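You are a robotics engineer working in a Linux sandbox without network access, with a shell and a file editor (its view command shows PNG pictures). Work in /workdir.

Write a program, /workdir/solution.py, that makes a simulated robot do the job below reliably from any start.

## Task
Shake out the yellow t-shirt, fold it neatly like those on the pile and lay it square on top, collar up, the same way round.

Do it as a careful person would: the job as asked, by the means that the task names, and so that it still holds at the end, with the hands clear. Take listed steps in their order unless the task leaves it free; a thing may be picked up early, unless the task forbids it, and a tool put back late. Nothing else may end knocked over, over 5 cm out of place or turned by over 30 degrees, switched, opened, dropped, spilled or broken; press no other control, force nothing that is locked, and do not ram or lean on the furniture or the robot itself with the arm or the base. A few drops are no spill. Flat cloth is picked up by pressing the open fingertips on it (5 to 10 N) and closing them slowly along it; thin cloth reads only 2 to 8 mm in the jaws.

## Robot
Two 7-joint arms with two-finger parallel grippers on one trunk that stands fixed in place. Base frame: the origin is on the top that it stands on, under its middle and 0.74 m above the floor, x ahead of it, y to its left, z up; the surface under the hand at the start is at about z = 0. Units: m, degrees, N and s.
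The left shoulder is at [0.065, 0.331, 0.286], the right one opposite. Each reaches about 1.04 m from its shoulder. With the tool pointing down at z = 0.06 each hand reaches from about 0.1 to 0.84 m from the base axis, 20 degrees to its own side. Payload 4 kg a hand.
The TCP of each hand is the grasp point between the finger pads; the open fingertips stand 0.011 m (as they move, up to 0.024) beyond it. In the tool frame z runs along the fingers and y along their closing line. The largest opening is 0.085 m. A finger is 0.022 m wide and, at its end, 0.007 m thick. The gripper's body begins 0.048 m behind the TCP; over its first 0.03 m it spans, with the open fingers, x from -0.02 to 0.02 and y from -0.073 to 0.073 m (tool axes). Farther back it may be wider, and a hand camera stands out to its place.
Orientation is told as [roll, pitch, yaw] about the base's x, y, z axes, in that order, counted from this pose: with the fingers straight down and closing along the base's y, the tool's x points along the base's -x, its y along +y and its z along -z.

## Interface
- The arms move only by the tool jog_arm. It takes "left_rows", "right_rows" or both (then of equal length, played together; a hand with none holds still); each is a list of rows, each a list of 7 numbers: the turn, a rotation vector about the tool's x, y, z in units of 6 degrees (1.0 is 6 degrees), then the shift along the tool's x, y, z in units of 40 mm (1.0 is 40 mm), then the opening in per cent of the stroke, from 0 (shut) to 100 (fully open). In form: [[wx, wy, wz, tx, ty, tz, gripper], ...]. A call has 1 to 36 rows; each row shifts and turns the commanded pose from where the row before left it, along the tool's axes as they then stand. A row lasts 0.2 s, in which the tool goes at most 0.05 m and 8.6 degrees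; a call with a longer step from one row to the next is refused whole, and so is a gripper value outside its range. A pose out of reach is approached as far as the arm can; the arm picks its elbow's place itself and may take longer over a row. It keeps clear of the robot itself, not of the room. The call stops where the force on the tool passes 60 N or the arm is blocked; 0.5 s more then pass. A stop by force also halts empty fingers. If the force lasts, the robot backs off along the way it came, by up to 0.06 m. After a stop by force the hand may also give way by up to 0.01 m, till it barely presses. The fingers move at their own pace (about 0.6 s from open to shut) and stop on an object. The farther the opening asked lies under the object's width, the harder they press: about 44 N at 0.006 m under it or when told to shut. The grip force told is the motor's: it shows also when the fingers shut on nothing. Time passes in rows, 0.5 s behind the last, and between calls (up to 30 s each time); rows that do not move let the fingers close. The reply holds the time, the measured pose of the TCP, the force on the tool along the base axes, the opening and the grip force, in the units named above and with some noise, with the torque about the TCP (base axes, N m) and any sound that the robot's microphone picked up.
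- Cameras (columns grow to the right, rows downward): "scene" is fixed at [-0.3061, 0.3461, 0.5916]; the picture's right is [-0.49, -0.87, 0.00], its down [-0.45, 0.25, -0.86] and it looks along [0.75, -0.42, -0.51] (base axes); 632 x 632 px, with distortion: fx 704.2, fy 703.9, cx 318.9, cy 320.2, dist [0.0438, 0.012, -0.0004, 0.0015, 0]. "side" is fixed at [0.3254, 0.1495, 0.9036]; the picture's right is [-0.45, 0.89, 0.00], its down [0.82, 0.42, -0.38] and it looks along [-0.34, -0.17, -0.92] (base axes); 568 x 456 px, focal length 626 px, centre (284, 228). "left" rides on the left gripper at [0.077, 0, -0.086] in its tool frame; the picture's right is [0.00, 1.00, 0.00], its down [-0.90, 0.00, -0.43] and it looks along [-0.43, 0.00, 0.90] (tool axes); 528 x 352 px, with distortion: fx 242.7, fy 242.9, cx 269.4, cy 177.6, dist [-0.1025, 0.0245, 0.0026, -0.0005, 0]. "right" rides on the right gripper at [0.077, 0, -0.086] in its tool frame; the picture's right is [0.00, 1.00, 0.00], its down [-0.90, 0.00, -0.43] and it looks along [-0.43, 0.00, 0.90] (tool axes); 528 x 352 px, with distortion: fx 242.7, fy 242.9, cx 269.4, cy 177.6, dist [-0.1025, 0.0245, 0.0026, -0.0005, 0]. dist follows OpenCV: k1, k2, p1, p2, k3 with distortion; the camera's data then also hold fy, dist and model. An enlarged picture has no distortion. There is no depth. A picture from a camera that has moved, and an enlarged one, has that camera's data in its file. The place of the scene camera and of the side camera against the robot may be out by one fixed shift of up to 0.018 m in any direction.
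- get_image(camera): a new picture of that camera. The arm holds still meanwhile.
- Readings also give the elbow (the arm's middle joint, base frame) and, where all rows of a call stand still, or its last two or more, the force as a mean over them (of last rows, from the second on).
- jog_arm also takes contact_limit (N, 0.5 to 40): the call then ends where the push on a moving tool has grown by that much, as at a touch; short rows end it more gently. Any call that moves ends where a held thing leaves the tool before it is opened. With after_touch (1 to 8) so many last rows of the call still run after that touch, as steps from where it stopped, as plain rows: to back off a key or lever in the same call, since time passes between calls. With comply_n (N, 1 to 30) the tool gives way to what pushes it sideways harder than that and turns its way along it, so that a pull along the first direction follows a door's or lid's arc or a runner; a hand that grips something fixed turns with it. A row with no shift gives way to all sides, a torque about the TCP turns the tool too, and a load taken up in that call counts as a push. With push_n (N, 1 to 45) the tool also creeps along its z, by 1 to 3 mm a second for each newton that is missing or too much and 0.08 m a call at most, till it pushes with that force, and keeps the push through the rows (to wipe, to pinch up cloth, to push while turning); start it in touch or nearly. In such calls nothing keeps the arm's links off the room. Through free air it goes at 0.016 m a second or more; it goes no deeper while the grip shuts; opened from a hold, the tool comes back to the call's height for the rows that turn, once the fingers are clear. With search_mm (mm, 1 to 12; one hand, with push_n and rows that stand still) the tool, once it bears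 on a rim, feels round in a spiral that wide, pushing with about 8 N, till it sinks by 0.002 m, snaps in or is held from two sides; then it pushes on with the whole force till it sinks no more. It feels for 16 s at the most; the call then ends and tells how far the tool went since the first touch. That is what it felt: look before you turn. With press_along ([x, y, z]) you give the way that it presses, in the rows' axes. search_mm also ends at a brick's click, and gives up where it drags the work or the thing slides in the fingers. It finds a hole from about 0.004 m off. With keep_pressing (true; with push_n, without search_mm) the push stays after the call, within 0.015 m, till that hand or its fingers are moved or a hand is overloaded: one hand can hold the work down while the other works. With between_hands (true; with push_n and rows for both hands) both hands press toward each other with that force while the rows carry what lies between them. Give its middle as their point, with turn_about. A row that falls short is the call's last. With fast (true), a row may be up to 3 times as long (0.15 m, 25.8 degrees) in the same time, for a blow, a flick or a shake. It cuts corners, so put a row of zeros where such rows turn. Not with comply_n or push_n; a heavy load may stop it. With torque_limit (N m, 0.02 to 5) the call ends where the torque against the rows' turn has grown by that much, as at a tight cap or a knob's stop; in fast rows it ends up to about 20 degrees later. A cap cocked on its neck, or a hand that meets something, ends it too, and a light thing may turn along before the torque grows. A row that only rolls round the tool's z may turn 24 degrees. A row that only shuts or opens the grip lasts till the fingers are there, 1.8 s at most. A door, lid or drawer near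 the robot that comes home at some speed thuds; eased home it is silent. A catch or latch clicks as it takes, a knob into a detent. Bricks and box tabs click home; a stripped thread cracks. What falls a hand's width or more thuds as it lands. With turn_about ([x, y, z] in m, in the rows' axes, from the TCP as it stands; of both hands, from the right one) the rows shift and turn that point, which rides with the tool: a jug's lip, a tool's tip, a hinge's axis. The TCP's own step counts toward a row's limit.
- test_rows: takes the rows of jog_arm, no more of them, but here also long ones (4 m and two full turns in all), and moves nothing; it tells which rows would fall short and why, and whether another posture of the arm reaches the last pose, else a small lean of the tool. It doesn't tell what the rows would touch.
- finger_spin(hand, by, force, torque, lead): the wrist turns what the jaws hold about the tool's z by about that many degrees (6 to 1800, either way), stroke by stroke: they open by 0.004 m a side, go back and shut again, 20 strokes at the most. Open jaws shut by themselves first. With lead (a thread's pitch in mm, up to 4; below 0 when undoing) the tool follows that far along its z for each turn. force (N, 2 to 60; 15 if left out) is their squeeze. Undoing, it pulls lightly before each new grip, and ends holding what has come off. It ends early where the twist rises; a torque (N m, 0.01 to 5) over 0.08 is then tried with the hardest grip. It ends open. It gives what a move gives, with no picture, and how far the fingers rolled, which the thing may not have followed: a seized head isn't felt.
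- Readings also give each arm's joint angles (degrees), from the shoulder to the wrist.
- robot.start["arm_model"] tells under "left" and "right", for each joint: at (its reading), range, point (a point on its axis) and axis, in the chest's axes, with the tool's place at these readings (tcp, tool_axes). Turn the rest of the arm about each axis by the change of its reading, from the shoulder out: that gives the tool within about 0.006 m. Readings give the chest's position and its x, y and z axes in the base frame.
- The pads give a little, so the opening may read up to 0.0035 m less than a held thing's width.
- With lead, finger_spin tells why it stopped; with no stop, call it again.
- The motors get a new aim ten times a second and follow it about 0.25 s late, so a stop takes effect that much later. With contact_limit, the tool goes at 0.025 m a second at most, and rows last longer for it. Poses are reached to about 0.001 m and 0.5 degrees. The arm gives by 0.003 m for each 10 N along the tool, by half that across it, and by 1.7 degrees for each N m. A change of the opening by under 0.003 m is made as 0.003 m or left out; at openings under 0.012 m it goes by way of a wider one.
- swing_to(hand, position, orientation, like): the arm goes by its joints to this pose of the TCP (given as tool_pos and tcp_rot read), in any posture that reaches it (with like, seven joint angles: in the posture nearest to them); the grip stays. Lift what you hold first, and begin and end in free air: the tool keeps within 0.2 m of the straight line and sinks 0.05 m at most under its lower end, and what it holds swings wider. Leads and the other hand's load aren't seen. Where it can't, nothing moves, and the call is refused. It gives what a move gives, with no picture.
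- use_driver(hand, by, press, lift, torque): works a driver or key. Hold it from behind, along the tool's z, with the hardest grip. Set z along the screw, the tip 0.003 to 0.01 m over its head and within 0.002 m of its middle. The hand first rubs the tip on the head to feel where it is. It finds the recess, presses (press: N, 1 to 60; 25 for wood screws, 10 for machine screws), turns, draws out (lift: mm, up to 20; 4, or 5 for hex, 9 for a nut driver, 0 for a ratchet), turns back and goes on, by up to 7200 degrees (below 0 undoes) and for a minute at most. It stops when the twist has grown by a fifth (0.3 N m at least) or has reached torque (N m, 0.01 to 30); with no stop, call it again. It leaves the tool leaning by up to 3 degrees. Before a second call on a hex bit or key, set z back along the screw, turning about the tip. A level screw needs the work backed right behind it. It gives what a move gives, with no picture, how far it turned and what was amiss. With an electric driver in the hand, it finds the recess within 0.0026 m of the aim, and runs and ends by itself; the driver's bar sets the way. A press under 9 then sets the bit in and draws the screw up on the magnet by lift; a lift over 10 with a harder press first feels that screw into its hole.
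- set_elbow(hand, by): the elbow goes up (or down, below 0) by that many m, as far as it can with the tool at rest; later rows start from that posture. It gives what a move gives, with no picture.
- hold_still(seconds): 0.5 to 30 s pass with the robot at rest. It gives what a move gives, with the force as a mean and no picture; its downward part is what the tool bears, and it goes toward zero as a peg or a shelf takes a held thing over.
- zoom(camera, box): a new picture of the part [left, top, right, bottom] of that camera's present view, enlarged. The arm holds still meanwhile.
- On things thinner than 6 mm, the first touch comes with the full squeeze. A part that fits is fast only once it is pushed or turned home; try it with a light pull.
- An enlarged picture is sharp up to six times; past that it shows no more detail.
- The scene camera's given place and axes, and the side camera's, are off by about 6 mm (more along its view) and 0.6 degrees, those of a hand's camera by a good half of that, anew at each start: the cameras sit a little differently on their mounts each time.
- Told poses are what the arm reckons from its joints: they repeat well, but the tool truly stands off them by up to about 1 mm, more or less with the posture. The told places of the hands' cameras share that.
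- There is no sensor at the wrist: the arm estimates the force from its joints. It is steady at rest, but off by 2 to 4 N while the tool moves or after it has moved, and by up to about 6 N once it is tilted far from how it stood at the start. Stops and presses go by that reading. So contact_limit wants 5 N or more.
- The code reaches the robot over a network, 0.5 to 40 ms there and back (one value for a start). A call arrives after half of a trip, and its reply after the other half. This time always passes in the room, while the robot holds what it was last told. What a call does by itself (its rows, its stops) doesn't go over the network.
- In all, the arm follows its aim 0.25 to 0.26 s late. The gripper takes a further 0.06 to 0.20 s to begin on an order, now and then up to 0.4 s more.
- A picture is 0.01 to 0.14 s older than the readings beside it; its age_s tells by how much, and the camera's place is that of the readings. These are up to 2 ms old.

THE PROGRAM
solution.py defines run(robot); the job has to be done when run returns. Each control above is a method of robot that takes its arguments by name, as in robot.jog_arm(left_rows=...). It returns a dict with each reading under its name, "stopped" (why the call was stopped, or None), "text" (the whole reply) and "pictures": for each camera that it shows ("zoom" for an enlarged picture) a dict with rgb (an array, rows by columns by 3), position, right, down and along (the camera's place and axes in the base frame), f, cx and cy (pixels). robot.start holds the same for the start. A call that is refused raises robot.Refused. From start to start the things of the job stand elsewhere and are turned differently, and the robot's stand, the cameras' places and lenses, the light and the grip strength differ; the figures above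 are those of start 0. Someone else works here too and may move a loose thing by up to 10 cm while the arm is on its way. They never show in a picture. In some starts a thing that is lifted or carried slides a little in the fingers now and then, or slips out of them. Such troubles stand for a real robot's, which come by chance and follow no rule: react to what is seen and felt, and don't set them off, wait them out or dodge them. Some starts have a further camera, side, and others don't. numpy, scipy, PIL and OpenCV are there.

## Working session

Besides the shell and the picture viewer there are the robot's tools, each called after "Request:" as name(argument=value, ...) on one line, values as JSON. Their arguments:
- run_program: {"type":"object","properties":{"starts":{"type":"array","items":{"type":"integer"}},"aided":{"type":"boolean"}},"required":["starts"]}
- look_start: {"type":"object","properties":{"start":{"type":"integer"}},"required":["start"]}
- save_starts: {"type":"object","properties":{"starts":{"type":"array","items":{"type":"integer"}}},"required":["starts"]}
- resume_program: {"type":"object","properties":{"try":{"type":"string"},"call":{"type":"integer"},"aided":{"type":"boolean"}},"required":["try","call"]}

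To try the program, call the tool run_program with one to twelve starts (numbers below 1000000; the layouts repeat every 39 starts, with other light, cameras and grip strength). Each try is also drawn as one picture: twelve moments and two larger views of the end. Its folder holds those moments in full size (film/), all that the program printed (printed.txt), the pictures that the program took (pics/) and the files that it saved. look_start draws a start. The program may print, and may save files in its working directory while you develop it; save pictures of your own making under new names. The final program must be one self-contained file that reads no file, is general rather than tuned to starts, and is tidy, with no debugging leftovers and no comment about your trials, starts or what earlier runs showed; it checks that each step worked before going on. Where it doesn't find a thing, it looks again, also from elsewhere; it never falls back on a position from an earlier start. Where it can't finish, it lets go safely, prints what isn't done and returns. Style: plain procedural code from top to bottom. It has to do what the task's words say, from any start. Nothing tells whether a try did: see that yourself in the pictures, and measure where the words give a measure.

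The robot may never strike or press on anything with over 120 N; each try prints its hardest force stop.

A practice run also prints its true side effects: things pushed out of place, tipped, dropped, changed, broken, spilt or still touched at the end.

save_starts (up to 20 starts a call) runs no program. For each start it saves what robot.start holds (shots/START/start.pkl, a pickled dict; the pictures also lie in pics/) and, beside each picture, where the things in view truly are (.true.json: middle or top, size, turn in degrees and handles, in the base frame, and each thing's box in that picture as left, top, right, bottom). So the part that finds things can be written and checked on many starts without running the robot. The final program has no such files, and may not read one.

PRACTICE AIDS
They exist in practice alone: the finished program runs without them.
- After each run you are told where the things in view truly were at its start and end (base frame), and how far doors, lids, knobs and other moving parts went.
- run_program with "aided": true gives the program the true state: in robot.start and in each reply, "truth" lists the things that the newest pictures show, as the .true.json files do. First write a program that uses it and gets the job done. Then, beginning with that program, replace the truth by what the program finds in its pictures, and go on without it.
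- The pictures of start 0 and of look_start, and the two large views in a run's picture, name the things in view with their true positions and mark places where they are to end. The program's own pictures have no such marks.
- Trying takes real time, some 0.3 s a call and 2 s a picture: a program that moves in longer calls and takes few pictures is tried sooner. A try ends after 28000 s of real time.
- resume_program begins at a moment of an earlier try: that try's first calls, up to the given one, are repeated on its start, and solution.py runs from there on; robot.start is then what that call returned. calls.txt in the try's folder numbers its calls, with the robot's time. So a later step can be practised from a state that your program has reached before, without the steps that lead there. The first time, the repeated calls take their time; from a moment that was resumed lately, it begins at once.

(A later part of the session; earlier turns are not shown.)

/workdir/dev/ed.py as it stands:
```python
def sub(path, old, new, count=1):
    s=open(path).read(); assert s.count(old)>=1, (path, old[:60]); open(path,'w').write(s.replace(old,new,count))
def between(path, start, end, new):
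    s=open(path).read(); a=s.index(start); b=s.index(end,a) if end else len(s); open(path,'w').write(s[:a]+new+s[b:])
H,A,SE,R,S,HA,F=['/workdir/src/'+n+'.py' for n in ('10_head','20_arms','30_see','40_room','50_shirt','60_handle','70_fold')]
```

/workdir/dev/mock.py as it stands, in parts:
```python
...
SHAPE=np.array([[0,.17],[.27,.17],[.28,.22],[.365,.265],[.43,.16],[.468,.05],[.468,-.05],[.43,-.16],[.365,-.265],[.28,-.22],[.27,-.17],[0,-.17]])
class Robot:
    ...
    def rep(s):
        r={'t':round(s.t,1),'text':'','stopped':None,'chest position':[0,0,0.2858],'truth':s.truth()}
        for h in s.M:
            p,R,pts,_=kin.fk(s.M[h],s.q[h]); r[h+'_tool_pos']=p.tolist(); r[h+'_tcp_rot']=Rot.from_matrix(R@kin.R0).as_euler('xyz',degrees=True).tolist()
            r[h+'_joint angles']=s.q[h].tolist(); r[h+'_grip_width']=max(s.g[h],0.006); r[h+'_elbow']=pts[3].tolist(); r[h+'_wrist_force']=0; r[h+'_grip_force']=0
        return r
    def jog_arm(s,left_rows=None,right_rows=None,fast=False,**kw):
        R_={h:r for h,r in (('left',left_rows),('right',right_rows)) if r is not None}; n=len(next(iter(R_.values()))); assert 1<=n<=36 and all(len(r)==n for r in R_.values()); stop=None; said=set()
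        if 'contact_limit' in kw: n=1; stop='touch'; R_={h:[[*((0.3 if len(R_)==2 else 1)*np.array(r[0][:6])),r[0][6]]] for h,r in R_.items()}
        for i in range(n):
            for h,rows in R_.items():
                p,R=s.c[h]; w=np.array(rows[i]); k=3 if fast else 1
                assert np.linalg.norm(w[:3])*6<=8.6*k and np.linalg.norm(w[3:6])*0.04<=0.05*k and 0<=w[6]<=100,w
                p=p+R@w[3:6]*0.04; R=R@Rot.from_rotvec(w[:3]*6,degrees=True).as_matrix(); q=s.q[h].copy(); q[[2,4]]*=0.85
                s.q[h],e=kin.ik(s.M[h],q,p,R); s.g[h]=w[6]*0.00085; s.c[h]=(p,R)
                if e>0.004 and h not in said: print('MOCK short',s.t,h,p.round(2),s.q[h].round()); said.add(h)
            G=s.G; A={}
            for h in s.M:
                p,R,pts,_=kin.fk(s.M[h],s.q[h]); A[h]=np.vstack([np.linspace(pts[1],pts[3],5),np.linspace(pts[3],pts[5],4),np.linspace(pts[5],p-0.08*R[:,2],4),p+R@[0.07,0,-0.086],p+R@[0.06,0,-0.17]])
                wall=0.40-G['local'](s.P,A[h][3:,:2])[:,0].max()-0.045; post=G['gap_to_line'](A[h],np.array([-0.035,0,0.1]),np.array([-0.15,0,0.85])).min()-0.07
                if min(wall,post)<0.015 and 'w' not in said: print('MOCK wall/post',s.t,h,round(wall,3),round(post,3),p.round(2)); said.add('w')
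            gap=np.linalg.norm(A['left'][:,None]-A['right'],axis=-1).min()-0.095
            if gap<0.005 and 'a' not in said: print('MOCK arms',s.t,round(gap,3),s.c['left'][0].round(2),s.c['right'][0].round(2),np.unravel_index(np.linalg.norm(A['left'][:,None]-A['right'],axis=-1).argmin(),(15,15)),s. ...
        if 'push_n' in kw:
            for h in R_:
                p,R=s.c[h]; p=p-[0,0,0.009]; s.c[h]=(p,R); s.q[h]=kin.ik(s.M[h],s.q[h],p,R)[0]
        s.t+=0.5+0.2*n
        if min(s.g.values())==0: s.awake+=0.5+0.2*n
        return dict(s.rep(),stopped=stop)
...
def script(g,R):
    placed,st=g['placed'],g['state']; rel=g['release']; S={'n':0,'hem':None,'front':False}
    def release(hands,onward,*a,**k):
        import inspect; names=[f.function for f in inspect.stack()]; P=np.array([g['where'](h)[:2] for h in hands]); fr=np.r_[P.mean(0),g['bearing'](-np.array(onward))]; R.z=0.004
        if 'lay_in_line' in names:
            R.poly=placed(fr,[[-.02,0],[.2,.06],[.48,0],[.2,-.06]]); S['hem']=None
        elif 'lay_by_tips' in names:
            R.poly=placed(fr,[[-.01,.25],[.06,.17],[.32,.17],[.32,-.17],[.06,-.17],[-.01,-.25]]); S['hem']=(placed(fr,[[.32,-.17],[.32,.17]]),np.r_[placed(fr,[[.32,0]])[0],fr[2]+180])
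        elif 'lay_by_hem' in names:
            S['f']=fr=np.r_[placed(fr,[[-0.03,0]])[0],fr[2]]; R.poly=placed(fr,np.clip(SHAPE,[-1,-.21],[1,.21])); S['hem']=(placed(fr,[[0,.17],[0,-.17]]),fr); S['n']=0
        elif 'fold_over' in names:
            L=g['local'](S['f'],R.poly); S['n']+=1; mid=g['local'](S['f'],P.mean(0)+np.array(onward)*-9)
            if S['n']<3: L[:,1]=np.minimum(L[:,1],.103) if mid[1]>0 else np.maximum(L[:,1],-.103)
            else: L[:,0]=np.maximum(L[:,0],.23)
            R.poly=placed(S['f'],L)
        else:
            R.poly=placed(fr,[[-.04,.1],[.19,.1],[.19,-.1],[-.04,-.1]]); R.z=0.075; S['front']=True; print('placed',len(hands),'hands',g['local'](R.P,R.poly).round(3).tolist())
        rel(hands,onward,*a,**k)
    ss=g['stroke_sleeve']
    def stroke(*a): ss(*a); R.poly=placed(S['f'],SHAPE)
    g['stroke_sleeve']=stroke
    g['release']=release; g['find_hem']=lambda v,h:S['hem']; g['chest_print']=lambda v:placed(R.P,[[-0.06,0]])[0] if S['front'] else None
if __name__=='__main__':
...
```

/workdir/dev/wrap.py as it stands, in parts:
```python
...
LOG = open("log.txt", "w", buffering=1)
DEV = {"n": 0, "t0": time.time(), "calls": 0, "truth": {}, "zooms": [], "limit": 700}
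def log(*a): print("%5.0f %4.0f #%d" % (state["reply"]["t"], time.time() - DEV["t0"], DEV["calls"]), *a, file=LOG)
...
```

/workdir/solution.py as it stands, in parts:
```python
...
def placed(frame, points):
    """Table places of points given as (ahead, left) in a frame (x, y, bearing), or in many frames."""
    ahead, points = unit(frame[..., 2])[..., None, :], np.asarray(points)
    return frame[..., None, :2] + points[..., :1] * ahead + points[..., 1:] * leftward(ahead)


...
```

```bash
cd /workdir; python3 - <<'E'
exec(open('/workdir/dev/ed.py').read())
M='/workdir/dev/mock.py'
between(M,"    ss=g['stroke_sleeve']","    g['release']=release","")
sub(M,"g['find_hem']=lambda v,h:S['hem']","g['find_hem']=lambda v:S['hem']")
sub(M,"R.poly=placed(fr,np.clip(SHAPE,[-1,-.21],[1,.21]))","R.poly=placed(fr,SHAPE)")
sub(M,"R.poly=placed(fr,[[-.01,.25],[.06,.17],[.32,.17],[.32,-.17],[.06,-.17],[-.01,-.25]]); S['hem']=(placed(fr,[[.32,-.17],[.32,.17]]),np.r_[placed(fr,[[.32,0]])[0],fr[2]+180])",
"""S['tips']=S.get('tips',0)+1
            if S['tips']==1: R.poly=placed(fr,[[-.01,.27],[.1,.12],[.3,-.2],[.2,-.2],[-.01,-.27]]); S['hem']=None
            else: R.poly=placed(fr,[[-.03,.25],[.1,.17],[.36,.17],[.36,-.17],[.1,-.17],[-.03,-.25]]); S['hem']=(placed(fr,[[.36,-.17],[.36,.17]]),np.r_[placed(fr,[[.36,0]])[0],fr[2]+180])""")
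sub(M,"L[:,0]=np.maximum(L[:,0],.23)","L[:,0]=np.maximum(L[:,0],.22)")
sub(M,"R.poly=placed(fr,[[-.04,.1],[.19,.1],[.19,-.1],[-.04,-.1]])","R.poly=placed(fr,[[-.03,.1],[.21,.1],[.21,-.1],[-.03,-.1]])")
E
cat src/*.py dev/wrap.py > solution.py; (timeout 550 python3 dev/mock.py 4 2 > /tmp/a.txt 2>&1 &  timeout 550 python3 dev/mock.py 5 7 > /tmp/b.txt 2>&1; wait); cat /tmp/a.txt /tmp/b.txt; cut -c1-220 /tmp/mock_start4/log.txt
```

```text
== start 4
MOCK arms 278.89999999999986 0.002 [0.24 0.16 0.14] [0.38 0.09 0.14] (np.int64(13), np.int64(12)) [ 39.   9.  11. 135. -19.  39.  15.] [ 52.  46.   6.  69.  -9.  76. -73.]
MOCK arms 281.59999999999985 0.002 [0.24 0.16 0.1 ] [0.38 0.09 0.1 ] (np.int64(13), np.int64(12)) [ 36.  16.   8. 139. -25.  30.  22.] [ 52.  49.   5.  72.  -9.  72. -73.]
MOCK arms 284.29999999999984 0.002 [0.23 0.14 0.03] [0.37 0.07 0.03] (np.int64(13), np.int64(12)) [ 25.  32. -13. 141. -22.   9.  14.] [ 48.  52.  -1.  80.  -5.  59. -74.]
trying again: the fingers did not get hold of the cloth
MOCK arms 286.1999999999998 0.003 [0.24 0.16 0.15] [0.38 0.09 0.14] (np.int64(13), np.int64(12)) [ 20.   9. -10. 134. -13.  40.   9.] [ 49.  46.  -1.  69.  -4.  76. -77.]
MOCK arms 287.8999999999998 0.003 [0.24 0.16 0.2 ] [0.38 0.09 0.2 ] (np.int64(13), np.int64(12)) [ 22.   2.  -7. 128. -12.  53.   7.] [ 48.  43.  -2.  63.  -4.  85. -77.]
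MOCK arms 289.5999999999998 0.003 [0.24 0.16 0.2 ] [0.38 0.09 0.2 ] (np.int64(13), np.int64(12)) [ 23.   2.  -7. 128. -12.  53.   7.] [ 48.  43.  -2.  63.  -4.  85. -78.]
MOCK arms 304.7999999999998 0.005 [0.23 0.17 0.15] [0.35 0.06 0.15] (np.int64(13), np.int64(12)) [ 41.   6.  12. 137. -17.  41.  14.] [ 57.  41.  12.  79. -13.  72. -70.]
MOCK arms 307.2999999999998 0.003 [0.24 0.16 0.1 ] [0.38 0.08 0.1 ] (np.int64(13), np.int64(12)) [ 36.  16.   8. 139. -25.  30.  22.] [ 54.  48.   9.  72. -12.  72. -71.]
MOCK arms 309.9999999999998 0.003 [0.23 0.14 0.03] [0.37 0.06 0.03] (np.int64(13), np.int64(12)) [ 25.  32. -13. 142. -22.   8.  15.] [ 49.  52.   0.  80.  -6.  59. -74.]
trying again: the fingers did not get hold of the cloth
MOCK arms 311.89999999999975 0.004 [0.24 0.16 0.15] [0.38 0.08 0.14] (np.int64(13), np.int64(12)) [ 20.   9. -10. 134. -13.  40.   9.] [ 49.  46.  -1.  70.  -4.  76. -77.]
MOCK arms 313.59999999999974 0.004 [0.24 0.16 0.2 ] [0.39 0.09 0.2 ] (np.int64(13), np.int64(12)) [ 22.   2.  -7. 128. -12.  53.   7.] [ 48.  43.  -2.  64.  -4.  84. -78.]
MOCK arms 315.2999999999997 0.004 [0.24 0.16 0.2 ] [0.39 0.09 0.2 ] (np.int64(13), np.int64(12)) [ 23.   2.  -7. 128. -12.  53.   7.] [ 48.  43.  -2.  64.  -4.  84. -78.]
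MOCK arms 330.4999999999997 0.005 [0.23 0.17 0.15] [0.35 0.06 0.15] (np.int64(13), np.int64(12)) [ 41.   6.  12. 137. -17.  41.  14.] [ 57.  41.  12.  79. -13.  72. -70.]
MOCK arms 332.9999999999997 0.003 [0.24 0.16 0.1 ] [0.38 0.08 0.1 ] (np.int64(13), np.int64(12)) [ 36.  16.   8. 139. -25.  30.  22.] [ 54.  48.   9.  72. -12.  72. -71.]
MOCK arms 335.6999999999997 0.003 [0.23 0.14 0.03] [0.37 0.06 0.03] (np.int64(13), np.int64(12)) [ 25.  32. -13. 142. -22.   8.  15.] [ 49.  52.   0.  80.  -6.  59. -74.]
trying again: the fingers did not get hold of the cloth
MOCK arms 337.5999999999997 0.004 [0.24 0.16 0.15] [0.38 0.08 0.14] (np.int64(13), np.int64(12)) [ 20.   9. -10. 134. -13.  40.   9.] [ 49.  46.  -1.  70.  -4.  76. -77.]
MOCK arms 339.29999999999967 0.004 [0.24 0.16 0.2 ] [0.39 0.09 0.2 ] (np.int64(13), np.int64(12)) [ 22.   2.  -7. 128. -12.  53.   7.] [ 48.  43.  -2.  64.  -4.  84. -78.]
MOCK arms 340.99999999999966 0.004 [0.24 0.16 0.2 ] [0.39 0.09 0.2 ] (np.int64(13), np.int64(12)) [ 23.   2.  -7. 128. -12.  53.   7.] [ 48.  43.  -2.  64.  -4.  84. -78.]
MOCK arms 356.19999999999965 0.005 [0.23 0.17 0.15] [0.35 0.06 0.15] (np.int64(13), np.int64(12)) [ 41.   6.  12. 137. -17.  41.  14.] [ 57.  41.  12.  79. -13.  72. -70.]
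MOCK arms 358.69999999999965 0.003 [0.24 0.16 0.1 ] [0.38 0.08 0.1 ] (np.int64(13), np.int64(12)) [ 36.  16.   8. 139. -25.  30.  22.] [ 54.  48.   9.  72. -12.  72. -71.]
MOCK arms 361.39999999999964 0.003 [0.23 0.14 0.03] [0.37 0.06 0.03] (np.int64(13), np.int64(12)) [ 25.  32. -13. 142. -22.   8.  15.] [ 49.  52.   0.  80.  -6.  59. -74.]
trying again: the fingers did not get hold of the cloth
MOCK arms 363.2999999999996 0.004 [0.24 0.16 0.15] [0.38 0.08 0.14] (np.int64(13), np.int64(12)) [ 20.   9. -10. 134. -13.  40.   9.] [ 49.  46.  -1.  70.  -4.  76. -77.]
MOCK arms 364.9999999999996 0.004 [0.24 0.16 0.2 ] [0.39 0.09 0.2 ] (np.int64(13), np.int64(12)) [ 22.   2.  -7. 128. -12.  53.   7.] [ 48.  43.  -2.  64.  -4.  84. -78.]
MOCK arms 366.6999999999996 0.004 [0.24 0.16 0.2 ] [0.39 0.09 0.2 ] (np.int64(13), np.int64(12)) [ 23.   2.  -7. 128. -12.  53.   7.] [ 48.  43.  -2.  64.  -4.  84. -78.]
MOCK arms 381.8999999999996 0.005 [0.23 0.17 0.15] [0.35 0.06 0.15] (np.int64(13), np.int64(12)) [ 41.   6.  12. 137. -17.  41.  14.] [ 57.  41.  12.  79. -13.  72. -70.]
MOCK arms 384.3999999999996 0.003 [0.24 0.16 0.1 ] [0.38 0.08 0.1 ] (np.int64(13), np.int64(12)) [ 36.  16.   8. 139. -25.  30.  22.] [ 54.  48.   9.  72. -12.  72. -71.]
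MOCK arms 387.09999999999957 0.003 [0.23 0.14 0.03] [0.37 0.06 0.03] (np.int64(13), np.int64(12)) [ 25.  32. -13. 142. -22.   8.  15.] [ 49.  52.   0.  80.  -6.  59. -74.]
trying again: the fingers did not get hold of the cloth
MOCK arms 388.99999999999955 0.004 [0.24 0.16 0.15] [0.38 0.08 0.14] (np.int64(13), np.int64(12)) [ 20.   9. -10. 134. -13.  40.   9.] [ 49.  46.  -1.  70.  -4.  76. -77.]
MOCK arms 390.69999999999953 0.004 [0.24 0.16 0.2 ] [0.39 0.09 0.2 ] (np.int64(13), np.int64(12)) [ 22.   2.  -7. 128. -12.  53.   7.] [ 48.  43.  -2.  64.  -4.  84. -78.]
MOCK arms 392.3999999999995 0.004 [0.24 0.16 0.2 ] [0.39 0.09 0.2 ] (np.int64(13), np.int64(12)) [ 23.   2.  -7. 128. -12.  53.   7.] [ 48.  43.  -2.  64.  -4.  84. -78.]
MOCK arms 407.5999999999995 0.005 [0.23 0.17 0.15] [0.35 0.06 0.15] (np.int64(13), np.int64(12)) [ 41.   6.  12. 137. -17.  41.  14.] [ 57.  41.  12.  79. -13.  72. -70.]
MOCK arms 410.0999999999995 0.003 [0.24 0.16 0.1 ] [0.38 0.08 0.1 ] (np.int64(13), np.int64(12)) [ 36.  16.   8. 139. -25.  30.  22.] [ 54.  48.   9.  72. -12.  72. -71.]
MOCK arms 412.7999999999995 0.003 [0.23 0.14 0.03] [0.37 0.06 0.03] (np.int64(13), np.int64(12)) [ 25.  32. -13. 142. -22.   8.  15.] [ 49.  52.   0.  80.  -6.  59. -74.]
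trying again: the fingers did not get hold of the cloth
MOCK arms 414.6999999999995 0.004 [0.24 0.16 0.15] [0.38 0.08 0.14] (np.int64(13), np.int64(12)) [ 20.   9. -10. 134. -13.  40.   9.] [ 49.  46.  -1.  70.  -4.  76. -77.]
MOCK arms 416.39999999999947 0.004 [0.24 0.16 0.2 ] [0.39 0.09 0.2 ] (np.int64(13), np.int64(12)) [ 22.   2.  -7. 128. -12.  53.   7.] [ 48.  43.  -2.  64.  -4.  84. -78.]
MOCK arms 418.09999999999945 0.004 [0.24 0.16 0.2 ] [0.39 0.09 0.2 ] (np.int64(13), np.int64(12)) [ 23.   2.  -7. 128. -12.  53.   7.] [ 48.  43.  -2.  64.  -4.  84. -78.]
MOCK arms 433.29999999999944 0.005 [0.23 0.17 0.15] [0.35 0.06 0.15] (np.int64(13), np.int64(12)) [ 41.   6.  12. 137. -17.  41.  14.] [ 57.  41.  12.  79. -13.  72. -70.]
MOCK arms 435.79999999999944 0.003 [0.24 0.16 0.1 ] [0.38 0.08 0.1 ] (np.int64(13), np.int64(12)) [ 36.  16.   8. 139. -25.  30.  22.] [ 54.  48.   9.  72. -12.  72. -71.]
MOCK arms 438.49999999999943 0.003 [0.23 0.14 0.03] [0.37 0.06 0.03] (np.int64(13), np.int64(12)) [ 25.  32. -13. 142. -22.   8.  15.] [ 49.  52.   0.  80.  -6.  59. -74.]
trying again: the fingers did not get hold of the cloth
MOCK arms 440.3999999999994 0.004 [0.24 0.16 0.15] [0.38 0.08 0.14] (np.int64(13), np.int64(12)) [ 20.   9. -10. 134. -13.  40.   9.] [ 49.  46.  -1.  70.  -4.  76. -77.]
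MOCK arms 442.0999999999994 0.004 [0.24 0.16 0.2 ] [0.39 0.09 0.2 ] (np.int64(13), np.int64(12)) [ 22.   2.  -7. 128. -12.  53.   7.] [ 48.  43.  -2.  64.  -4.  84. -78.]
MOCK arms 443.7999999999994 0.004 [0.24 0.16 0.2 ] [0.39 0.09 0.2 ] (np.int64(13), np.int64(12)) [ 23.   2.  -7. 128. -12.  53.   7.] [ 48.  43.  -2.  64.  -4.  84. -78.]
not done: the shirt could not be folded and stacked
trying again: the fingers did not get hold of the cloth
trying again: the fingers did not get hold of the cloth
trying again: the fingers did not get hold of the cloth
trying again: the fingers did not get hold of the cloth
CRASH SystemError('too long')
sim time 703 holding 205 real 84
== start 2
MOCK arms 210.89999999999998 0.003 [ 0.46 -0.04  0.23] [ 0.26 -0.16  0.23] (np.int64(13), np.int64(13)) [ 46.  38.   4.  67.  -1.  78. 106.] [ 36.  -2.  -0. 125.  -3.  55.  -3.]
trying again: the fingers did not get hold of the cloth
trying again: the fingers did not get hold of the cloth
trying again: the fingers did not get hold of the cloth
trying again: the fingers did not get hold of the cloth
trying again: the fingers did not get hold of the cloth
trying again: the fingers did not get hold of the cloth
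trying again: the fingers did not get hold of the cloth
not done: the shirt could not be folded and stacked
MOCK arms 601.2999999999998 -0.006 [ 0.38 -0.12  0.22] [ 0.16 -0.16  0.22] (np.int64(13), np.int64(13)) [ 57.  39.   4.  66.  -1.  77. 114.] [ 62. -12.   3. 134.  -0.  55. -47.]
MOCK arms 609.1999999999998 0.002 [0.3  0.08 0.43] [ 0.3  -0.14  0.43] (np.int64(13), np.int64(13)) [53.  3. 10. 81. -2. 94. 45.] [45. -6.  6. 90.  1. 90. 53.]
CRASH SystemError('too long')
sim time 700 holding 218 real 94
== start 5
trying again: the fingers did not get hold of the cloth
trying again: the fingers did not get hold of the cloth
trying again: the fingers did not get hold of the cloth
trying again: the fingers did not get hold of the cloth
trying again: the fingers did not get hold of the cloth
trying again: the fingers did not get hold of the cloth
trying again: the fingers did not get hold of the cloth
not done: the shirt could not be folded and stacked
MOCK arms 408.6999999999992 -0.004 [ 0.32 -0.33  0.37] [ 0.36 -0.03  0.43] (np.int64(7), np.int64(6)) [68. 48.  0. 23. -0. 90. 13.] [ 46.  15.   1.  66.  -0.  99. -35.]
MOCK arms 565.3999999999994 0.005 [0.38 0.06 0.16] [ 0.35 -0.12  0.19] (np.int64(13), np.int64(13)) [ 21.  32. -15.  95.  -6.  63.  67.] [ 15.  11. -10. 122. -18.  39.  35.]
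MOCK arms 578.4999999999994 -0.014 [0.4  0.02 0.1 ] [ 0.29 -0.11  0.1 ] (np.int64(13), np.int64(13)) [ 28.  42.  -6.  89. -12.  62. 103.] [ 15.  19. -18. 138. -39.  15.  57.]
MOCK arms 581.1999999999995 -0.014 [0.39 0.04 0.03] [ 0.28 -0.09  0.03] (np.int64(13), np.int64(13)) [ 26.  47.  -9.  97. -11.  49. 105.] [ 15.  37. -26. 141. -19.  -6.  35.]
trying again: the fingers did not get hold of the cloth
MOCK arms 588.0999999999995 -0.012 [0.4  0.02 0.15] [ 0.29 -0.11  0.14] (np.int64(13), np.int64(13)) [ 27.  38.  -8.  87. -11.  68. 101.] [ 19.  12. -12. 135. -31.  24.  49.]
MOCK arms 589.7999999999995 0.004 [0.4  0.02 0.2 ] [ 0.29 -0.11  0.15] (np.int64(13), np.int64(13)) [ 27.  34.  -8.  83. -11.  75.  99.] [ 19.  11. -11. 135. -30.  26.  47.]
MOCK arms 591.4999999999995 -0.011 [0.4  0.02 0.2 ] [ 0.29 -0.11  0.2 ] (np.int64(13), np.int64(13)) [ 27.  34.  -8.  83. -11.  75.  99.] [ 21.   3.  -8. 129. -24.  38.  40.]
MOCK arms 596.2999999999996 -0.011 [0.39 0.02 0.17] [ 0.31 -0.13  0.17] (np.int64(13), np.int64(13)) [ 32.  33.  -2.  89. -13.  69. 100.] [ 15.   9. -12. 129. -19.  36.  37.]
MOCK arms 599.5999999999996 -0.02 [0.4  0.02 0.1 ] [ 0.3  -0.11  0.1 ] (np.int64(13), np.int64(13)) [ 30.  41.  -4.  90. -14.  61. 104.] [ 16.  20. -17. 135. -26.  18.  44.]
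MOCK arms 602.2999999999996 -0.015 [0.38 0.04 0.03] [ 0.28 -0.09  0.03] (np.int64(13), np.int64(13)) [ 26.  47.  -8.  97. -12.  48. 105.] [ 16.  36. -25. 141. -14.  -4.  30.]
trying again: the fingers did not get hold of the cloth
MOCK arms 609.1999999999996 -0.018 [0.4  0.03 0.15] [ 0.3  -0.11  0.14] (np.int64(13), np.int64(13)) [ 27.  38.  -8.  87. -11.  67. 100.] [ 23.  13.  -8. 133. -26.  28.  43.]
MOCK arms 610.8999999999996 -0.0 [0.4  0.03 0.2 ] [ 0.3  -0.11  0.15] (np.int64(13), np.int64(13)) [ 27.  34.  -7.  83. -11.  75.  99.] [ 23.  12.  -8. 132. -25.  30.  42.]
MOCK arms 612.5999999999997 -0.017 [0.4  0.03 0.2 ] [ 0.3  -0.11  0.2 ] (np.int64(13), np.int64(13)) [ 27.  34.  -7.  83. -11.  75.  99.] [ 24.   5.  -6. 127. -20.  42.  36.]
MOCK arms 617.3999999999997 -0.011 [0.39 0.02 0.17] [ 0.31 -0.13  0.17] (np.int64(13), np.int64(13)) [ 32.  33.  -2.  89. -13.  69. 100.] [ 15.   9. -11. 129. -19.  36.  37.]
MOCK arms 620.6999999999997 -0.02 [0.4  0.02 0.1 ] [ 0.3  -0.11  0.1 ] (np.int64(13), np.int64(13)) [ 30.  41.  -4.  90. -14.  61. 104.] [ 16.  20. -17. 135. -27.  18.  45.]
MOCK arms 623.3999999999997 -0.015 [0.38 0.04 0.03] [ 0.28 -0.09  0.03] (np.int64(13), np.int64(13)) [ 26.  47.  -8.  97. -12.  48. 105.] [ 16.  36. -25. 141. -14.  -4.  30.]
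trying again: the fingers did not get hold of the cloth
MOCK arms 630.2999999999997 -0.018 [0.4  0.03 0.15] [ 0.3  -0.11  0.14] (np.int64(13), np.int64(13)) [ 27.  38.  -8.  87. -11.  67. 100.] [ 23.  13.  -8. 133. -26.  28.  43.]
MOCK arms 631.9999999999998 -0.0 [0.4  0.03 0.2 ] [ 0.3  -0.11  0.15] (np.int64(13), np.int64(13)) [ 27.  34.  -7.  83. -11.  75.  99.] [ 23.  12.  -8. 132. -25.  30.  42.]
MOCK arms 633.6999999999998 -0.017 [0.4  0.03 0.2 ] [ 0.3  -0.11  0.2 ] (np.int64(13), np.int64(13)) [ 27.  34.  -7.  83. -11.  75.  99.] [ 24.   5.  -6. 127. -20.  42.  36.]
MOCK arms 638.4999999999999 -0.011 [0.39 0.02 0.17] [ 0.31 -0.13  0.17] (np.int64(13), np.int64(13)) [ 32.  33.  -2.  89. -13.  69. 100.] [ 15.   9. -11. 129. -19.  36.  37.]
MOCK arms 641.7999999999998 -0.02 [0.4  0.02 0.1 ] [ 0.3  -0.11  0.1 ] (np.int64(13), np.int64(13)) [ 30.  41.  -4.  90. -14.  61. 104.] [ 16.  20. -17. 135. -27.  18.  45.]
MOCK arms 644.4999999999999 -0.015 [0.38 0.04 0.03] [ 0.28 -0.09  0.03] (np.int64(13), np.int64(13)) [ 26.  47.  -8.  97. -12.  48. 105.] [ 16.  36. -25. 141. -14.  -4.  30.]
trying again: the fingers did not get hold of the cloth
MOCK arms 651.3999999999999 -0.018 [0.4  0.03 0.15] [ 0.3  -0.11  0.14] (np.int64(13), np.int64(13)) [ 27.  38.  -8.  87. -11.  67. 100.] [ 23.  13.  -8. 133. -26.  28.  43.]
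MOCK arms 653.0999999999999 -0.0 [0.4  0.03 0.2 ] [ 0.3  -0.11  0.15] (np.int64(13), np.int64(13)) [ 27.  34.  -7.  83. -11.  75.  99.] [ 23.  12.  -8. 132. -25.  30.  42.]
MOCK arms 654.8 -0.017 [0.4  0.03 0.2 ] [ 0.3  -0.11  0.2 ] (np.int64(13), np.int64(13)) [ 27.  34.  -7.  83. -11.  75.  99.] [ 24.   5.  -6. 127. -20.  42.  36.]
MOCK arms 659.6 -0.011 [0.39 0.02 0.17] [ 0.31 -0.13  0.17] (np.int64(13), np.int64(13)) [ 32.  33.  -2.  89. -13.  69. 100.] [ 15.   9. -11. 129. -19.  36.  37.]
MOCK arms 662.9 -0.02 [0.4  0.02 0.1 ] [ 0.3  -0.11  0.1 ] (np.int64(13), np.int64(13)) [ 30.  41.  -4.  90. -14.  61. 104.] [ 16.  20. -17. 135. -27.  18.  45.]
MOCK arms 665.6 -0.015 [0.38 0.04 0.03] [ 0.28 -0.09  0.03] (np.int64(13), np.int64(13)) [ 26.  47.  -8.  97. -12.  48. 105.] [ 16.  36. -25. 141. -14.  -4.  30.]
trying again: the fingers did not get hold of the cloth
MOCK arms 672.5 -0.018 [0.4  0.03 0.15] [ 0.3  -0.11  0.14] (np.int64(13), np.int64(13)) [ 27.  38.  -8.  87. -11.  67. 100.] [ 23.  13.  -8. 133. -26.  28.  43.]
MOCK arms 674.2 -0.0 [0.4  0.03 0.2 ] [ 0.3  -0.11  0.15] (np.int64(13), np.int64(13)) [ 27.  34.  -7.  83. -11.  75.  99.] [ 23.  12.  -8. 132. -25.  30.  42.]
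MOCK arms 675.9000000000001 -0.017 [0.4  0.03 0.2 ] [ 0.3  -0.11  0.2 ] (np.int64(13), np.int64(13)) [ 27.  34.  -7.  83. -11.  75.  99.] [ 24.   5.  -6. 127. -20.  42.  36.]
< truncated lines 117-260 >
...9.028] F0 w72.2/0 e0.01
  369   54 #177 VIEW 13 again 1 area 0.048 ([[0.378, 0.223], [0.378, 0.223], [0.378, 0.223], [0.378, 0.223]], [np.float64(0.378), np.float64(0.223), 0], 0, 0)
  369   54 #177 fit [[0.215, -0.099], [1.0, 0.099]] [   0.422    0.324 -119.027] 0.024
  377   54 #179 swing right
  379   55 #181 mark 0.026
  379   55 #181 mark -0.000
  379   55 #181 pile {'frame': array([ 0.347, -0.27 ,  0.   ]), 'size': array([0.23 , 0.206]), 'height': np.float64(0.04749998263660433)} {}
  379   55 #181 sides [ 0.217 -0.1    0.46   0.101] size [0.243 0.201]
  379   55 #181 plan stack [0.02 0.   0.   0.   0.   0.   0.   0.   0.   0.   0.   0.   0.  ]
  387   55 #185 closed l[  0.224   0.13   -0.    150.965] F0 w6.0/0 e0.05 r[   0.364    0.052    0.001 -209.028] F0 w6.0/0 e0.00
  389   55 #186 PRINT trying again: the fingers did not get hold of the cloth
  389   55 #186 let go l[  0.241   0.161   0.125 150.981] F0 w72.2/0 e0.02 r[   0.381    0.083    0.125 -209.028] F0 w72.2/0 e0.01
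  395   56 #190 VIEW 14 again 1 area 0.048 ([[0.378, 0.223], [0.378, 0.223], [0.378, 0.223], [0.378, 0.223]], [np.float64(0.378), np.float64(0.223), 0], 0, 0)
  395   56 #190 fit [[0.215, -0.099], [1.0, 0.099]] [   0.422    0.324 -119.027] 0.024
  402   56 #192 swing right
  405   56 #194 mark 0.026
  405   56 #194 mark -0.000
  405   56 #194 pile {'frame': array([ 0.347, -0.27 ,  0.   ]), 'size': array([0.23 , 0.206]), 'height': np.float64(0.04749998263660433)} {}
  405   56 #194 sides [ 0.217 -0.1    0.46   0.101] size [0.243 0.201]
  405   57 #194 plan stack [0.02 0.   0.   0.   0.   0.   0.   0.   0.   0.   0.   0.   0.  ]
  413   57 #198 closed l[  0.224   0.13   -0.    150.965] F0 w6.0/0 e0.05 r[   0.364    0.052    0.001 -209.028] F0 w6.0/0 e0.00
  415   57 #199 PRINT trying again: the fingers did not get hold of the cloth
  415   57 #199 let go l[  0.241   0.161   0.125 150.981] F0 w72.2/0 e0.02 r[   0.381    0.083    0.125 -209.028] F0 w72.2/0 e0.01
  420   57 #203 VIEW 15 again 1 area 0.048 ([[0.378, 0.223], [0.378, 0.223], [0.378, 0.223], [0.378, 0.223]], [np.float64(0.378), np.float64(0.223), 0], 0, 0)
  420   57 #203 fit [[0.215, -0.099], [1.0, 0.099]] [   0.422    0.324 -119.027] 0.024
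  428   58 #205 swing right
  431   58 #207 mark 0.026
  431   58 #207 mark -0.000
  431   58 #207 pile {'frame': array([ 0.347, -0.27 ,  0.   ]), 'size': array([0.23 , 0.206]), 'height': np.float64(0.04749998263660433)} {}
  431   58 #207 sides [ 0.217 -0.1    0.46   0.101] size [0.243 0.201]
  431   58 #207 plan stack [0.02 0.   0.   0.   0.   0.   0.   0.   0.   0.   0.   0.   0.  ]
  438   58 #211 closed l[  0.224   0.13   -0.    150.965] F0 w6.0/0 e0.05 r[   0.364    0.052    0.001 -209.028] F0 w6.0/0 e0.00
  440   58 #212 PRINT trying again: the fingers did not get hold of the cloth
  440   58 #212 let go l[  0.241   0.161   0.125 150.981] F0 w72.2/0 e0.02 r[   0.381    0.083    0.125 -209.028] F0 w72.2/0 e0.01
  446   59 #216 VIEW 16 again 1 area 0.048 ([[0.378, 0.223], [0.378, 0.223], [0.378, 0.223], [0.378, 0.223]], [np.float64(0.378), np.float64(0.223), 0], 0, 0)
  446   59 #216 fit [[0.215, -0.099], [1.0, 0.099]] [   0.422    0.324 -119.027] 0.024
  446   59 #216 PRINT not done: the shirt could not be folded and stacked
  446   59 #216 let go l[  0.255   0.076   0.46  162.501] F0 w85.0/0 e0.01 r[   0.466   -0.221    0.25  -246.177] F0 w51.0/0 e0.01
  450   59 #220 VIEW 17 again 1 area 0.050 ([[0.378, 0.223], [0.378, 0.223], [0.378, 0.223], [0.378, 0.223]], [np.float64(0.378), np.float64(0.223), 0], 0, 0)
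  450   59 #220 plan take_tip [0. 0.]
  455   59 #222 closed l[  0.242   0.128  -0.    105.749] F0 w6.0/0 e0.01
  455   59 #222 pinched l[  0.242   0.128  -0.    105.749] F0 w6.0/0 e0.01
  455   60 #222 plan lay_in_line [0. 0. 0. 0. 0. 0. 0. 0.]
  467   60 #227 release l[  0.525   0.385   0.025 150.   ] F0 w6.0/0 e0.01
  469   60 #228 DONE lay_in_line
  472   61 #230 VIEW 18 lay_in_line 1 area 0.031 ([[0.378, 0.223], [0.378, 0.223], [0.378, 0.223], [0.378, 0.223]], [np.float64(0.378), np.float64(0.223), 0], 0, 0)
  472   61 #230 plan take_tip [0. 0.]
  482   61 #233 swing right
  485   61 #234 closed r[   0.3     -0.006   -0.001 -116.072] F0 w6.0/0 e0.01
  485   61 #234 pinched r[   0.3     -0.006   -0.001 -116.072] F0 w6.0/0 e0.01
  485   62 #234 plan lay_in_line [0. 0. 0. 0. 0. 0. 0. 0.]
  495   62 #237 swing left
  502   62 #240 release r[   0.465    0.465    0.025 -169.999] F0 w6.0/0 e0.01
  504   62 #241 DONE lay_in_line
  507   63 #243 VIEW 19 lay_in_line 1 area 0.031 ([[0.378, 0.223], [0.378, 0.223], [0.378, 0.223], [0.378, 0.223]], [np.float64(0.378), np.float64(0.223), 0], 0, 0)
  507   67 #243 plan lay_by_tips [0.   0.   0.   0.   0.   0.   0.   0.   0.   0.   0.01]
  513   67 #245 closed l[  0.466   0.456  -0.    280.994] F0 w6.0/0 e0.01 r[  0.544   0.023  -0.001 -75.409] F0 w6.0/0 e0.01
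  513   67 #245 pinched l[  0.466   0.456  -0.    280.994] F0 w6.0/0 e0.01 r[  0.544   0.023  -0.001 -75.409] F0 w6.0/0 e0.01
  516   67 #247 stretched 0.420 l[  0.385   0.381   0.48  270.753] F0 w6.0/0 e0.01 r[  0.385  -0.051   0.48  -85.654] F0 w6.0/0 e0.01
  524   67 #251 release l[  0.575   0.375   0.012 270.751] F0 w6.0/0 e0.01 r[  0.575  -0.045   0.012 -85.651] F0 w6.0/0 e0.00
  526   67 #252 DONE lay_by_tips
  537   68 #258 VIEW 20 lay_by_tips 3 area 0.144 ([[0.378, 0.223], [0.378, 0.223], [0.378, 0.223], [0.378, 0.223]], [np.float64(0.378), np.float64(0.223), 0], 0, 0)
  537   69 #258 plan lay_by_hem [0.05 0.   0.   0.01 0.   0.   0.   0.   0.   0.01 0.01]
  543   69 #261 closed l[  0.245   0.315   0.    270.001] F0 w6.0/0 e0.00 r[  0.245   0.015  -0.    -90.001] F0 w6.0/0 e0.00
  543   69 #261 pinched l[  0.245   0.315   0.    270.001] F0 w6.0/0 e0.00 r[  0.245   0.015  -0.    -90.001] F0 w6.0/0 e0.00
  547   70 #263 stretched 0.279 l[  0.56    0.058   0.545 170.573] F0 w6.0/0 e0.01 r[   0.273    0.106    0.545 -189.42 ] F0 w6.0/0 e0.00
  556   70 #267 release l[  0.591   0.278   0.012 170.577] F0 w6.0/0 e0.03 r[   0.315    0.324    0.012 -189.424] F0 w6.0/0 e0.03
  558   70 #268 DONE lay_by_hem
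  563   71 #272 VIEW 21 lay_by_hem 2 area 0.174 ([[0.378, 0.223], [0.378, 0.223], [0.378, 0.223], [0.378, 0.223]], [np.float64(0.378), np.float64(0.223), 0], 0, 0)
  563   71 #272 fit [[0, -1], [1, 1]] [  0.458   0.331 -99.704] 0.008
  563   71 #272 reach [0.26  0.258]
  563   71 #272 plan fold_over [0.01 0.01 0.01 0.   0.   0.   0.   0.   0.  ]
  571   72 #276 closed l[  0.593   0.285  -0.001 260.303] F0 w6.0/0 e0.00 r[  0.628  -0.067  -0.    -99.703] F0 w6.0/0 e0.02
  571   72 #276 pinched l[  0.593   0.285  -0.001 260.303] F0 w6.0/0 e0.00 r[  0.628  -0.067  -0.    -99.703] F0 w6.0/0 e0.02
  574   72 #277 release l[  0.516   0.299   0.014 260.298] F0 w6.0/0 e0.00 r[  0.381  -0.025   0.014 -99.704] F0 w6.0/0 e0.01
  576   72 #278 DONE fold_side
  582   72 #282 VIEW 22 fold_side 2 area 0.133 ([[0.378, 0.223], [0.378, 0.223], [0.378, 0.223], [0.378, 0.223]], [np.float64(0.378), np.float64(0.223), 0], 0, 0)
  582   72 #282 fit [[0, -1], [1, 1]] [   0.437    0.334 -105.444] 0.052
  582   72 #282 fit [[0.0, -1.0], [1.0, 0.099]] [  0.461   0.33  -99.964] 0.019
  582   73 #282 plan fold_over [0.02 0.01 0.   0.   0.   0.   0.   0.   0.  ]
  588   73 #285 closed l[  0.318   0.332  -0.    260.035] F0 w6.0/0 e0.02 r[  0.17    0.009  -0.    -99.965] F0 w6.0/0 e0.00
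  588   73 #285 pinched l[  0.318   0.332  -0.    260.035] F0 w6.0/0 e0.02 r[  0.17    0.009  -0.    -99.965] F0 w6.0/0 e0.00
  590   73 #286 release l[  0.397   0.319   0.014 260.035] F0 w6.0/0 e0.00 r[  0.411  -0.033   0.014 -99.962] F0 w6.0/0 e0.01
  592   73 #287 DONE fold_side
  600   73 #289 swing left
  600   74 #290 VIEW 23 fold_side 1 area 0.093 ([[0.378, 0.223], [0.378, 0.223], [0.378, 0.223], [0.378, 0.223]], [np.float64(0.378), np.float64(0.223), 0], 0, 0)
  600   74 #290 fit [[0.0, -1.0], [1.0, 0.099]] [  0.489   0.328 -99.824] 0.044
  600   74 #290 fit [[0.0, -0.099], [1.0, 0.099]] [  0.458   0.332 -99.424] 0.018
  600   74 #290 plan fold_over [0.01 0.01 0.   0.   0.   0.   0.   0.   0.  ]
  608   74 #294 closed l[  0.529   0.285  -0.    170.557] F0 w6.0/0 e0.01 r[ 0.377  0.31   0.001 -9.425] F0 w6.0/0 e0.00
  608   74 #294 pinched l[  0.529   0.285  -0.    170.557] F0 w6.0/0 e0.01 r[ 0.377  0.31   0.001 -9.425] F0 w6.0/0 e0.00
  612   74 #295 release l[  0.469  -0.075   0.022 170.577] F0 w6.0/0 e0.02 r[ 0.317 -0.05   0.022 -9.422] F0 w6.0/0 e0.03
  619   74 #297 swing right
  619   74 #297 DONE fold_hem
  621   75 #299 VIEW 24 fold_hem 1 area 0.048 ([[0.378, 0.223], [0.378, 0.223], [0.378, 0.223], [0.378, 0.223]], [np.float64(0.378), np.float64(0.223), 0], 0, 0)
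  621   75 #299 fit [[0.0, -0.099], [1.0, 0.099]] [  0.425   0.222 -96.644] 0.123
  621   75 #299 fit [[0.215, -0.099], [1.0, 0.099]] [  0.46    0.326 -99.844] 0.024
  624   75 #301 mark 0.026
  624   75 #301 mark -0.000
  624   75 #301 pile {'frame': array([ 0.347, -0.27 ,  0.   ]), 'size': array([0.23 , 0.206]), 'height': np.float64(0.04749998263660433)} {}
  624   75 #301 sides [ 0.216 -0.101  0.46   0.101] size [0.244 0.202]
  624   76 #301 plan stack [0.02 0.   0.   0.   0.   0.   0.   0.   0.   0.   0.   0.   0.  ]
  638   76 #305 swing left
  640   76 #307 closed l[  0.335   0.078   0.    170.154] F0 w6.0/0 e0.03 r[   0.493    0.05     0.    -189.844] F0 w6.0/0 e0.00
  642   76 #308 PRINT trying again: the fingers did not get hold of the cloth
  642   76 #308 let go l[  0.342   0.113   0.125 170.159] F0 w72.2/0 e0.03 r[   0.499    0.086    0.125 -189.844] F0 w72.2/0 e0.00
  648   77 #312 VIEW 25 again 1 area 0.048 ([[0.378, 0.223], [0.378, 0.223], [0.378, 0.223], [0.378, 0.223]], [np.float64(0.378), np.float64(0.223), 0], 0, 0)
  648   77 #312 fit [[0.215, -0.099], [1.0, 0.099]] [   0.461    0.324 -100.104] 0.025
  651   77 #314 mark 0.026
  651   78 #314 mark -0.000
  651   78 #314 pile {'frame': array([ 0.347, -0.27 ,  0.   ]), 'size': array([0.23 , 0.206]), 'height': np.float64(0.04749998263660433)} {}
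  651   78 #314 sides [ 0.216 -0.1    0.458  0.101] size [0.242 0.201]
  651   78 #314 plan stack [0.02 0.   0.   0.   0.   0.   0.   0.   0.   0.   0.   0.   0.  ]
  657   79 #317 closed l[  0.336   0.077   0.001 169.892] F0 w6.0/0 e0.03 r[   0.494    0.048    0.    -190.104] F0 w6.0/0 e0.01
  659   79 #318 PRINT trying again: the fingers did not get hold of the cloth
  659   79 #318 let go l[  0.342   0.112   0.125 169.899] F0 w72.2/0 e0.03 r[   0.5      0.084    0.125 -190.103] F0 w72.2/0 e0.01
  665   79 #322 VIEW 26 again 1 area 0.048 ([[0.378, 0.223], [0.378, 0.223], [0.378, 0.223], [0.378, 0.223]], [np.float64(0.378), np.float64(0.223), 0], 0, 0)
  665   79 #322 fit [[0.215, -0.099], [1.0, 0.099]] [   0.461    0.324 -100.104] 0.025
  667   79 #324 mark 0.026
  667   79 #324 mark -0.000
  667   79 #324 pile {'frame': array([ 0.347, -0.27 ,  0.   ]), 'size': array([0.23 , 0.206]), 'height': np.float64(0.04749998263660433)} {}
  667   79 #324 sides [ 0.216 -0.1    0.458  0.101] size [0.242 0.201]
  667   80 #324 plan stack [0.02 0.   0.   0.   0.   0.   0.   0.   0.   0.   0.   0.   0.  ]
  673   80 #327 closed l[  0.336   0.077   0.001 169.892] F0 w6.0/0 e0.03 r[   0.494    0.048    0.    -190.104] F0 w6.0/0 e0.01
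  675   80 #328 PRINT trying again: the fingers did not get hold of the cloth
  675   80 #328 let go l[  0.342   0.112   0.125 169.899] F0 w72.2/0 e0.03 r[   0.5      0.084    0.125 -190.103] F0 w72.2/0 e0.01
  681   81 #332 VIEW 27 again 1 area 0.048 ([[0.378, 0.223], [0.378, 0.223], [0.378, 0.223], [0.378, 0.223]], [np.float64(0.378), np.float64(0.223), 0], 0, 0)
  681   81 #332 fit [[0.215, -0.099], [1.0, 0.099]] [   0.461    0.324 -100.104] 0.025
  683   81 #334 mark 0.026
  683   81 #334 mark -0.000
  683   81 #334 pile {'frame': array([ 0.347, -0.27 ,  0.   ]), 'size': array([0.23 , 0.206]), 'height': np.float64(0.04749998263660433)} {}
  683   81 #334 sides [ 0.216 -0.1    0.458  0.101] size [0.242 0.201]
  683   82 #334 plan stack [0.02 0.   0.   0.   0.   0.   0.   0.   0.   0.   0.   0.   0.  ]
  689   82 #337 closed l[  0.336   0.077   0.001 169.892] F0 w6.0/0 e0.03 r[   0.494    0.048    0.    -190.104] F0 w6.0/0 e0.01
  691   82 #338 PRINT trying again: the fingers did not get hold of the cloth
  691   82 #338 let go l[  0.342   0.112   0.125 169.899] F0 w72.2/0 e0.03 r[   0.5      0.084    0.125 -190.103] F0 w72.2/0 e0.01
  697   83 #342 VIEW 28 again 1 area 0.048 ([[0.378, 0.223], [0.378, 0.223], [0.378, 0.223], [0.378, 0.223]], [np.float64(0.378), np.float64(0.223), 0], 0, 0)
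  697   83 #342 fit [[0.215, -0.099], [1.0, 0.099]] [   0.461    0.324 -100.104] 0.025
  700   83 #344 mark 0.026
  700   83 #344 mark -0.000
  700   83 #344 pile {'frame': array([ 0.347, -0.27 ,  0.   ]), 'size': array([0.23 , 0.206]), 'height': np.float64(0.04749998263660433)} {}
  700   83 #344 sides [ 0.216 -0.1    0.458  0.101] size [0.242 0.201]
  700   84 #344 plan stack [0.02 0.   0.   0.   0.   0.   0.   0.   0.   0.   0.   0.   0.  ]
  703   84 #345 CRASH Traceback (most recent call last):
  File "/workdir/solution.py", line 1524, in run
    try: (globals().get("dev_run") or _run)(Spy(robot))
         ~~~~~~~~~~~~~~~~~~~~~~~~~~~~~~~~~~^^^^^^^^^^^^
  File "/workdir/solution.py", line 1425, in run
    fold_and_stack(*spread_out())
    ~~~~~~~~~~~~~~^^^^^^^^^^^^^^^
  File "/workdir/solution.py", line 1374, in fold_and_stack
    return stack(view, frame)
  File "/workdir/solution.py", line 1472, in w
    out = g(*a, **k); f(out, *a, **k); return out
  File "/workdir/solution.py", line 1358, in stack
    pinch(paths, 85, ALL_LAYERS, -unit(frame[2]), view)
    ~~~~~^^^^^^^^^^^^^^^^^^^^^^^^^^^^^^^^^^^^^^^^^^^^^^
  File "/workdir/solution.py", line 1472, in w
    out = g(*a, **k); f(out, *a, **k); return out
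  File "/workdir/solution.py", line 991, in pinch
    if view is not None and has_moved(view, next(iter(paths))):
                            ~~~~~~~~~^^^^^^^^^^^^^^^^^^^^^^^^^
  File "/workdir/solution.py", line 1472, in w
    out = g(*a, **k); f(out, *a, **k); return out
  File "/workdir/solution.py", line 848, in has_moved
    colours, worth = top_view([snap(hand)], places, view["height"])
                               ~~~~^^^^^^
  File "/workdir/solution.py", line 529, in snap
    return with_open_view(state["robot"].get_image(camera=hand)["pictures"][hand], hand)
                          ~~~~~~~~~~~~~~~~~~~~~~~~^^^^^^^^^^^^^
  File "/workdir/solution.py", line 1456, in call
    if state["reply"]["t"] > DEV["limit"] or os.path.exists("/workdir/STOP"): raise SystemError("too long")
                                                                              ^^^^^^^^^^^^^^^^^^^^^^^^^^^^^
SystemError: too long

  703   84 #345 TRUTH {'name': 'yellow t-shirt', 'own_corners': [[0.378, 0.223, 0.0], [0.378, 0.223, 0.0], [0.378, 0.223, 0.0], [0.378, 0.223, 0.0]], 'neck': [np.float64(0.378), np.float64(0.223), 0], 'lies_open': 0, 'to
  703   84 #345 END
```

```bash
cd /workdir; sed -i 's/max(s.g\[h\],0.006)/max(s.g[h],0.007)/; s/if gap<0.005 and/if gap<-0.02 and/' dev/mock.py; (timeout 570 python3 dev/mock.py 4 5 16 30 18 0 > /tmp/a.txt 2>&1 &  timeout 570 python3 dev/mock.py 7 17 23 12 28 > /tmp/b.txt 2>&1; wait); cat /tmp/a.txt /tmp/b.txt | cut -c1-170 | uniq -c | head -90
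```

```text
      1 == start 4
      1 placed 2 hands [[-0.123, 0.1], [0.117, 0.1], [0.117, -0.1], [-0.123, -0.1]]
      1 The yellow shirt lies folded on the pile.
      1 sim time 307 holding 111 real 57
      1 == start 5
      1 placed 2 hands [[-0.121, 0.101], [0.119, 0.101], [0.119, -0.099], [-0.121, -0.099]]
      1 The yellow shirt lies folded on the pile.
      1 sim time 277 holding 111 real 57
      1 == start 16
      1 placed 2 hands [[-0.121, 0.102], [0.119, 0.102], [0.119, -0.098], [-0.121, -0.098]]
      1 The yellow shirt lies folded on the pile.
      1 sim time 285 holding 107 real 55
      1 == start 30
      1 placed 2 hands [[-0.121, 0.098], [0.119, 0.098], [0.119, -0.102], [-0.121, -0.102]]
      1 The yellow shirt lies folded on the pile.
      1 sim time 330 holding 112 real 56
      1 == start 18
      1 placed 2 hands [[-0.124, 0.1], [0.116, 0.1], [0.116, -0.1], [-0.124, -0.1]]
      1 The yellow shirt lies folded on the pile.
      1 sim time 323 holding 116 real 52
      1 == start 0
      1 CRASH SystemError('too long')
      1 sim time 701 holding 269 real 160
      1 == start 7
      1 placed 2 hands [[-0.122, 0.099], [0.118, 0.099], [0.118, -0.101], [-0.122, -0.101]]
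      1 The yellow shirt lies folded on the pile.
      1 sim time 296 holding 112 real 54
      1 == start 17
      1 MOCK wall/post 54.6 left 0.119 0.009 [-0.01  0.12  0.36]
      1 MOCK wall/post 75.60000000000001 left 0.129 0.012 [-0.07  0.13  0.26]
      1 MOCK wall/post 100.40000000000002 right 0.59 0.006 [-0.09 -0.12  0.36]
      1 MOCK arms 328.19999999999993 -0.022 [ 0.38 -0.02  0.03] [ 0.24 -0.11  0.02] (np.int64(13), np.int64(13)) [ 37.  52.  -1.  84. -17.  60. 118.] [ 56.  31.   5. 143.  10.  -
      1 MOCK arms 330.8999999999999 -0.021 [0.31 0.1  0.25] [ 0.18 -0.01  0.25] (np.int64(13), np.int64(13)) [ 28.  11.  -4. 107. -12.  67. 110.] [ 88.  -1.  15. 120.   6.  49. -
      1 MOCK arms 339.19999999999993 -0.021 [0.39 0.03 0.33] [ 0.33 -0.13  0.33] (np.int64(13), np.int64(13)) [ 33.  14.  -1.  88. -12.  72.  81.] [ 39.  -3.   9. 107.  -8.  67. 
      1 placed 2 hands [[-0.124, 0.101], [0.116, 0.101], [0.116, -0.099], [-0.124, -0.099]]
      1 The yellow shirt lies folded on the pile.
      1 sim time 351 holding 124 real 57
      1 == start 23
      1 MOCK arms 73.39999999999999 -0.022 [0.49 0.27 0.45] [0.48 0.08 0.47] (np.int64(13), np.int64(13)) [ 7. 13.  0. 65. -1. 97. 71.] [ 48.  34.   3.  30.   2. 103.  36.]
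      7 trying again: the arms have no room for the next step
      1 not done: the shirt could not be folded and stacked
      1 MOCK arms 364.9 -0.023 [ 0.19 -0.19  0.55] [ 0.25 -0.28  0.34] (np.int64(13), np.int64(8)) [ 75.  25.  -3.  30.   1. 107. -17.] [ 21. -16.   4. 113.   1.  83.  33.]
      7 trying again: the arms have no room for the next step
      1 not done: the shirt could not be folded and stacked
      1 CRASH SystemError('too long')
      1 sim time 704 holding 231 real 114
      1 == start 12
      1 CRASH SystemError('too long')
      1 sim time 701 holding 282 real 152
      1 == start 28
      1 placed 2 hands [[-0.121, 0.102], [0.119, 0.102], [0.119, -0.098], [-0.121, -0.098]]
      1 The yellow shirt lies folded on the pile.
      1 sim time 309 holding 109 real 51
```

```bash
cd /workdir; sed -i 's/"limit": 700/"limit": 560/' dev/wrap.py; cat src/*.py dev/wrap.py > solution.py; rm -f STOP; cp -r src old/src_023
```

```text
(no output)
```

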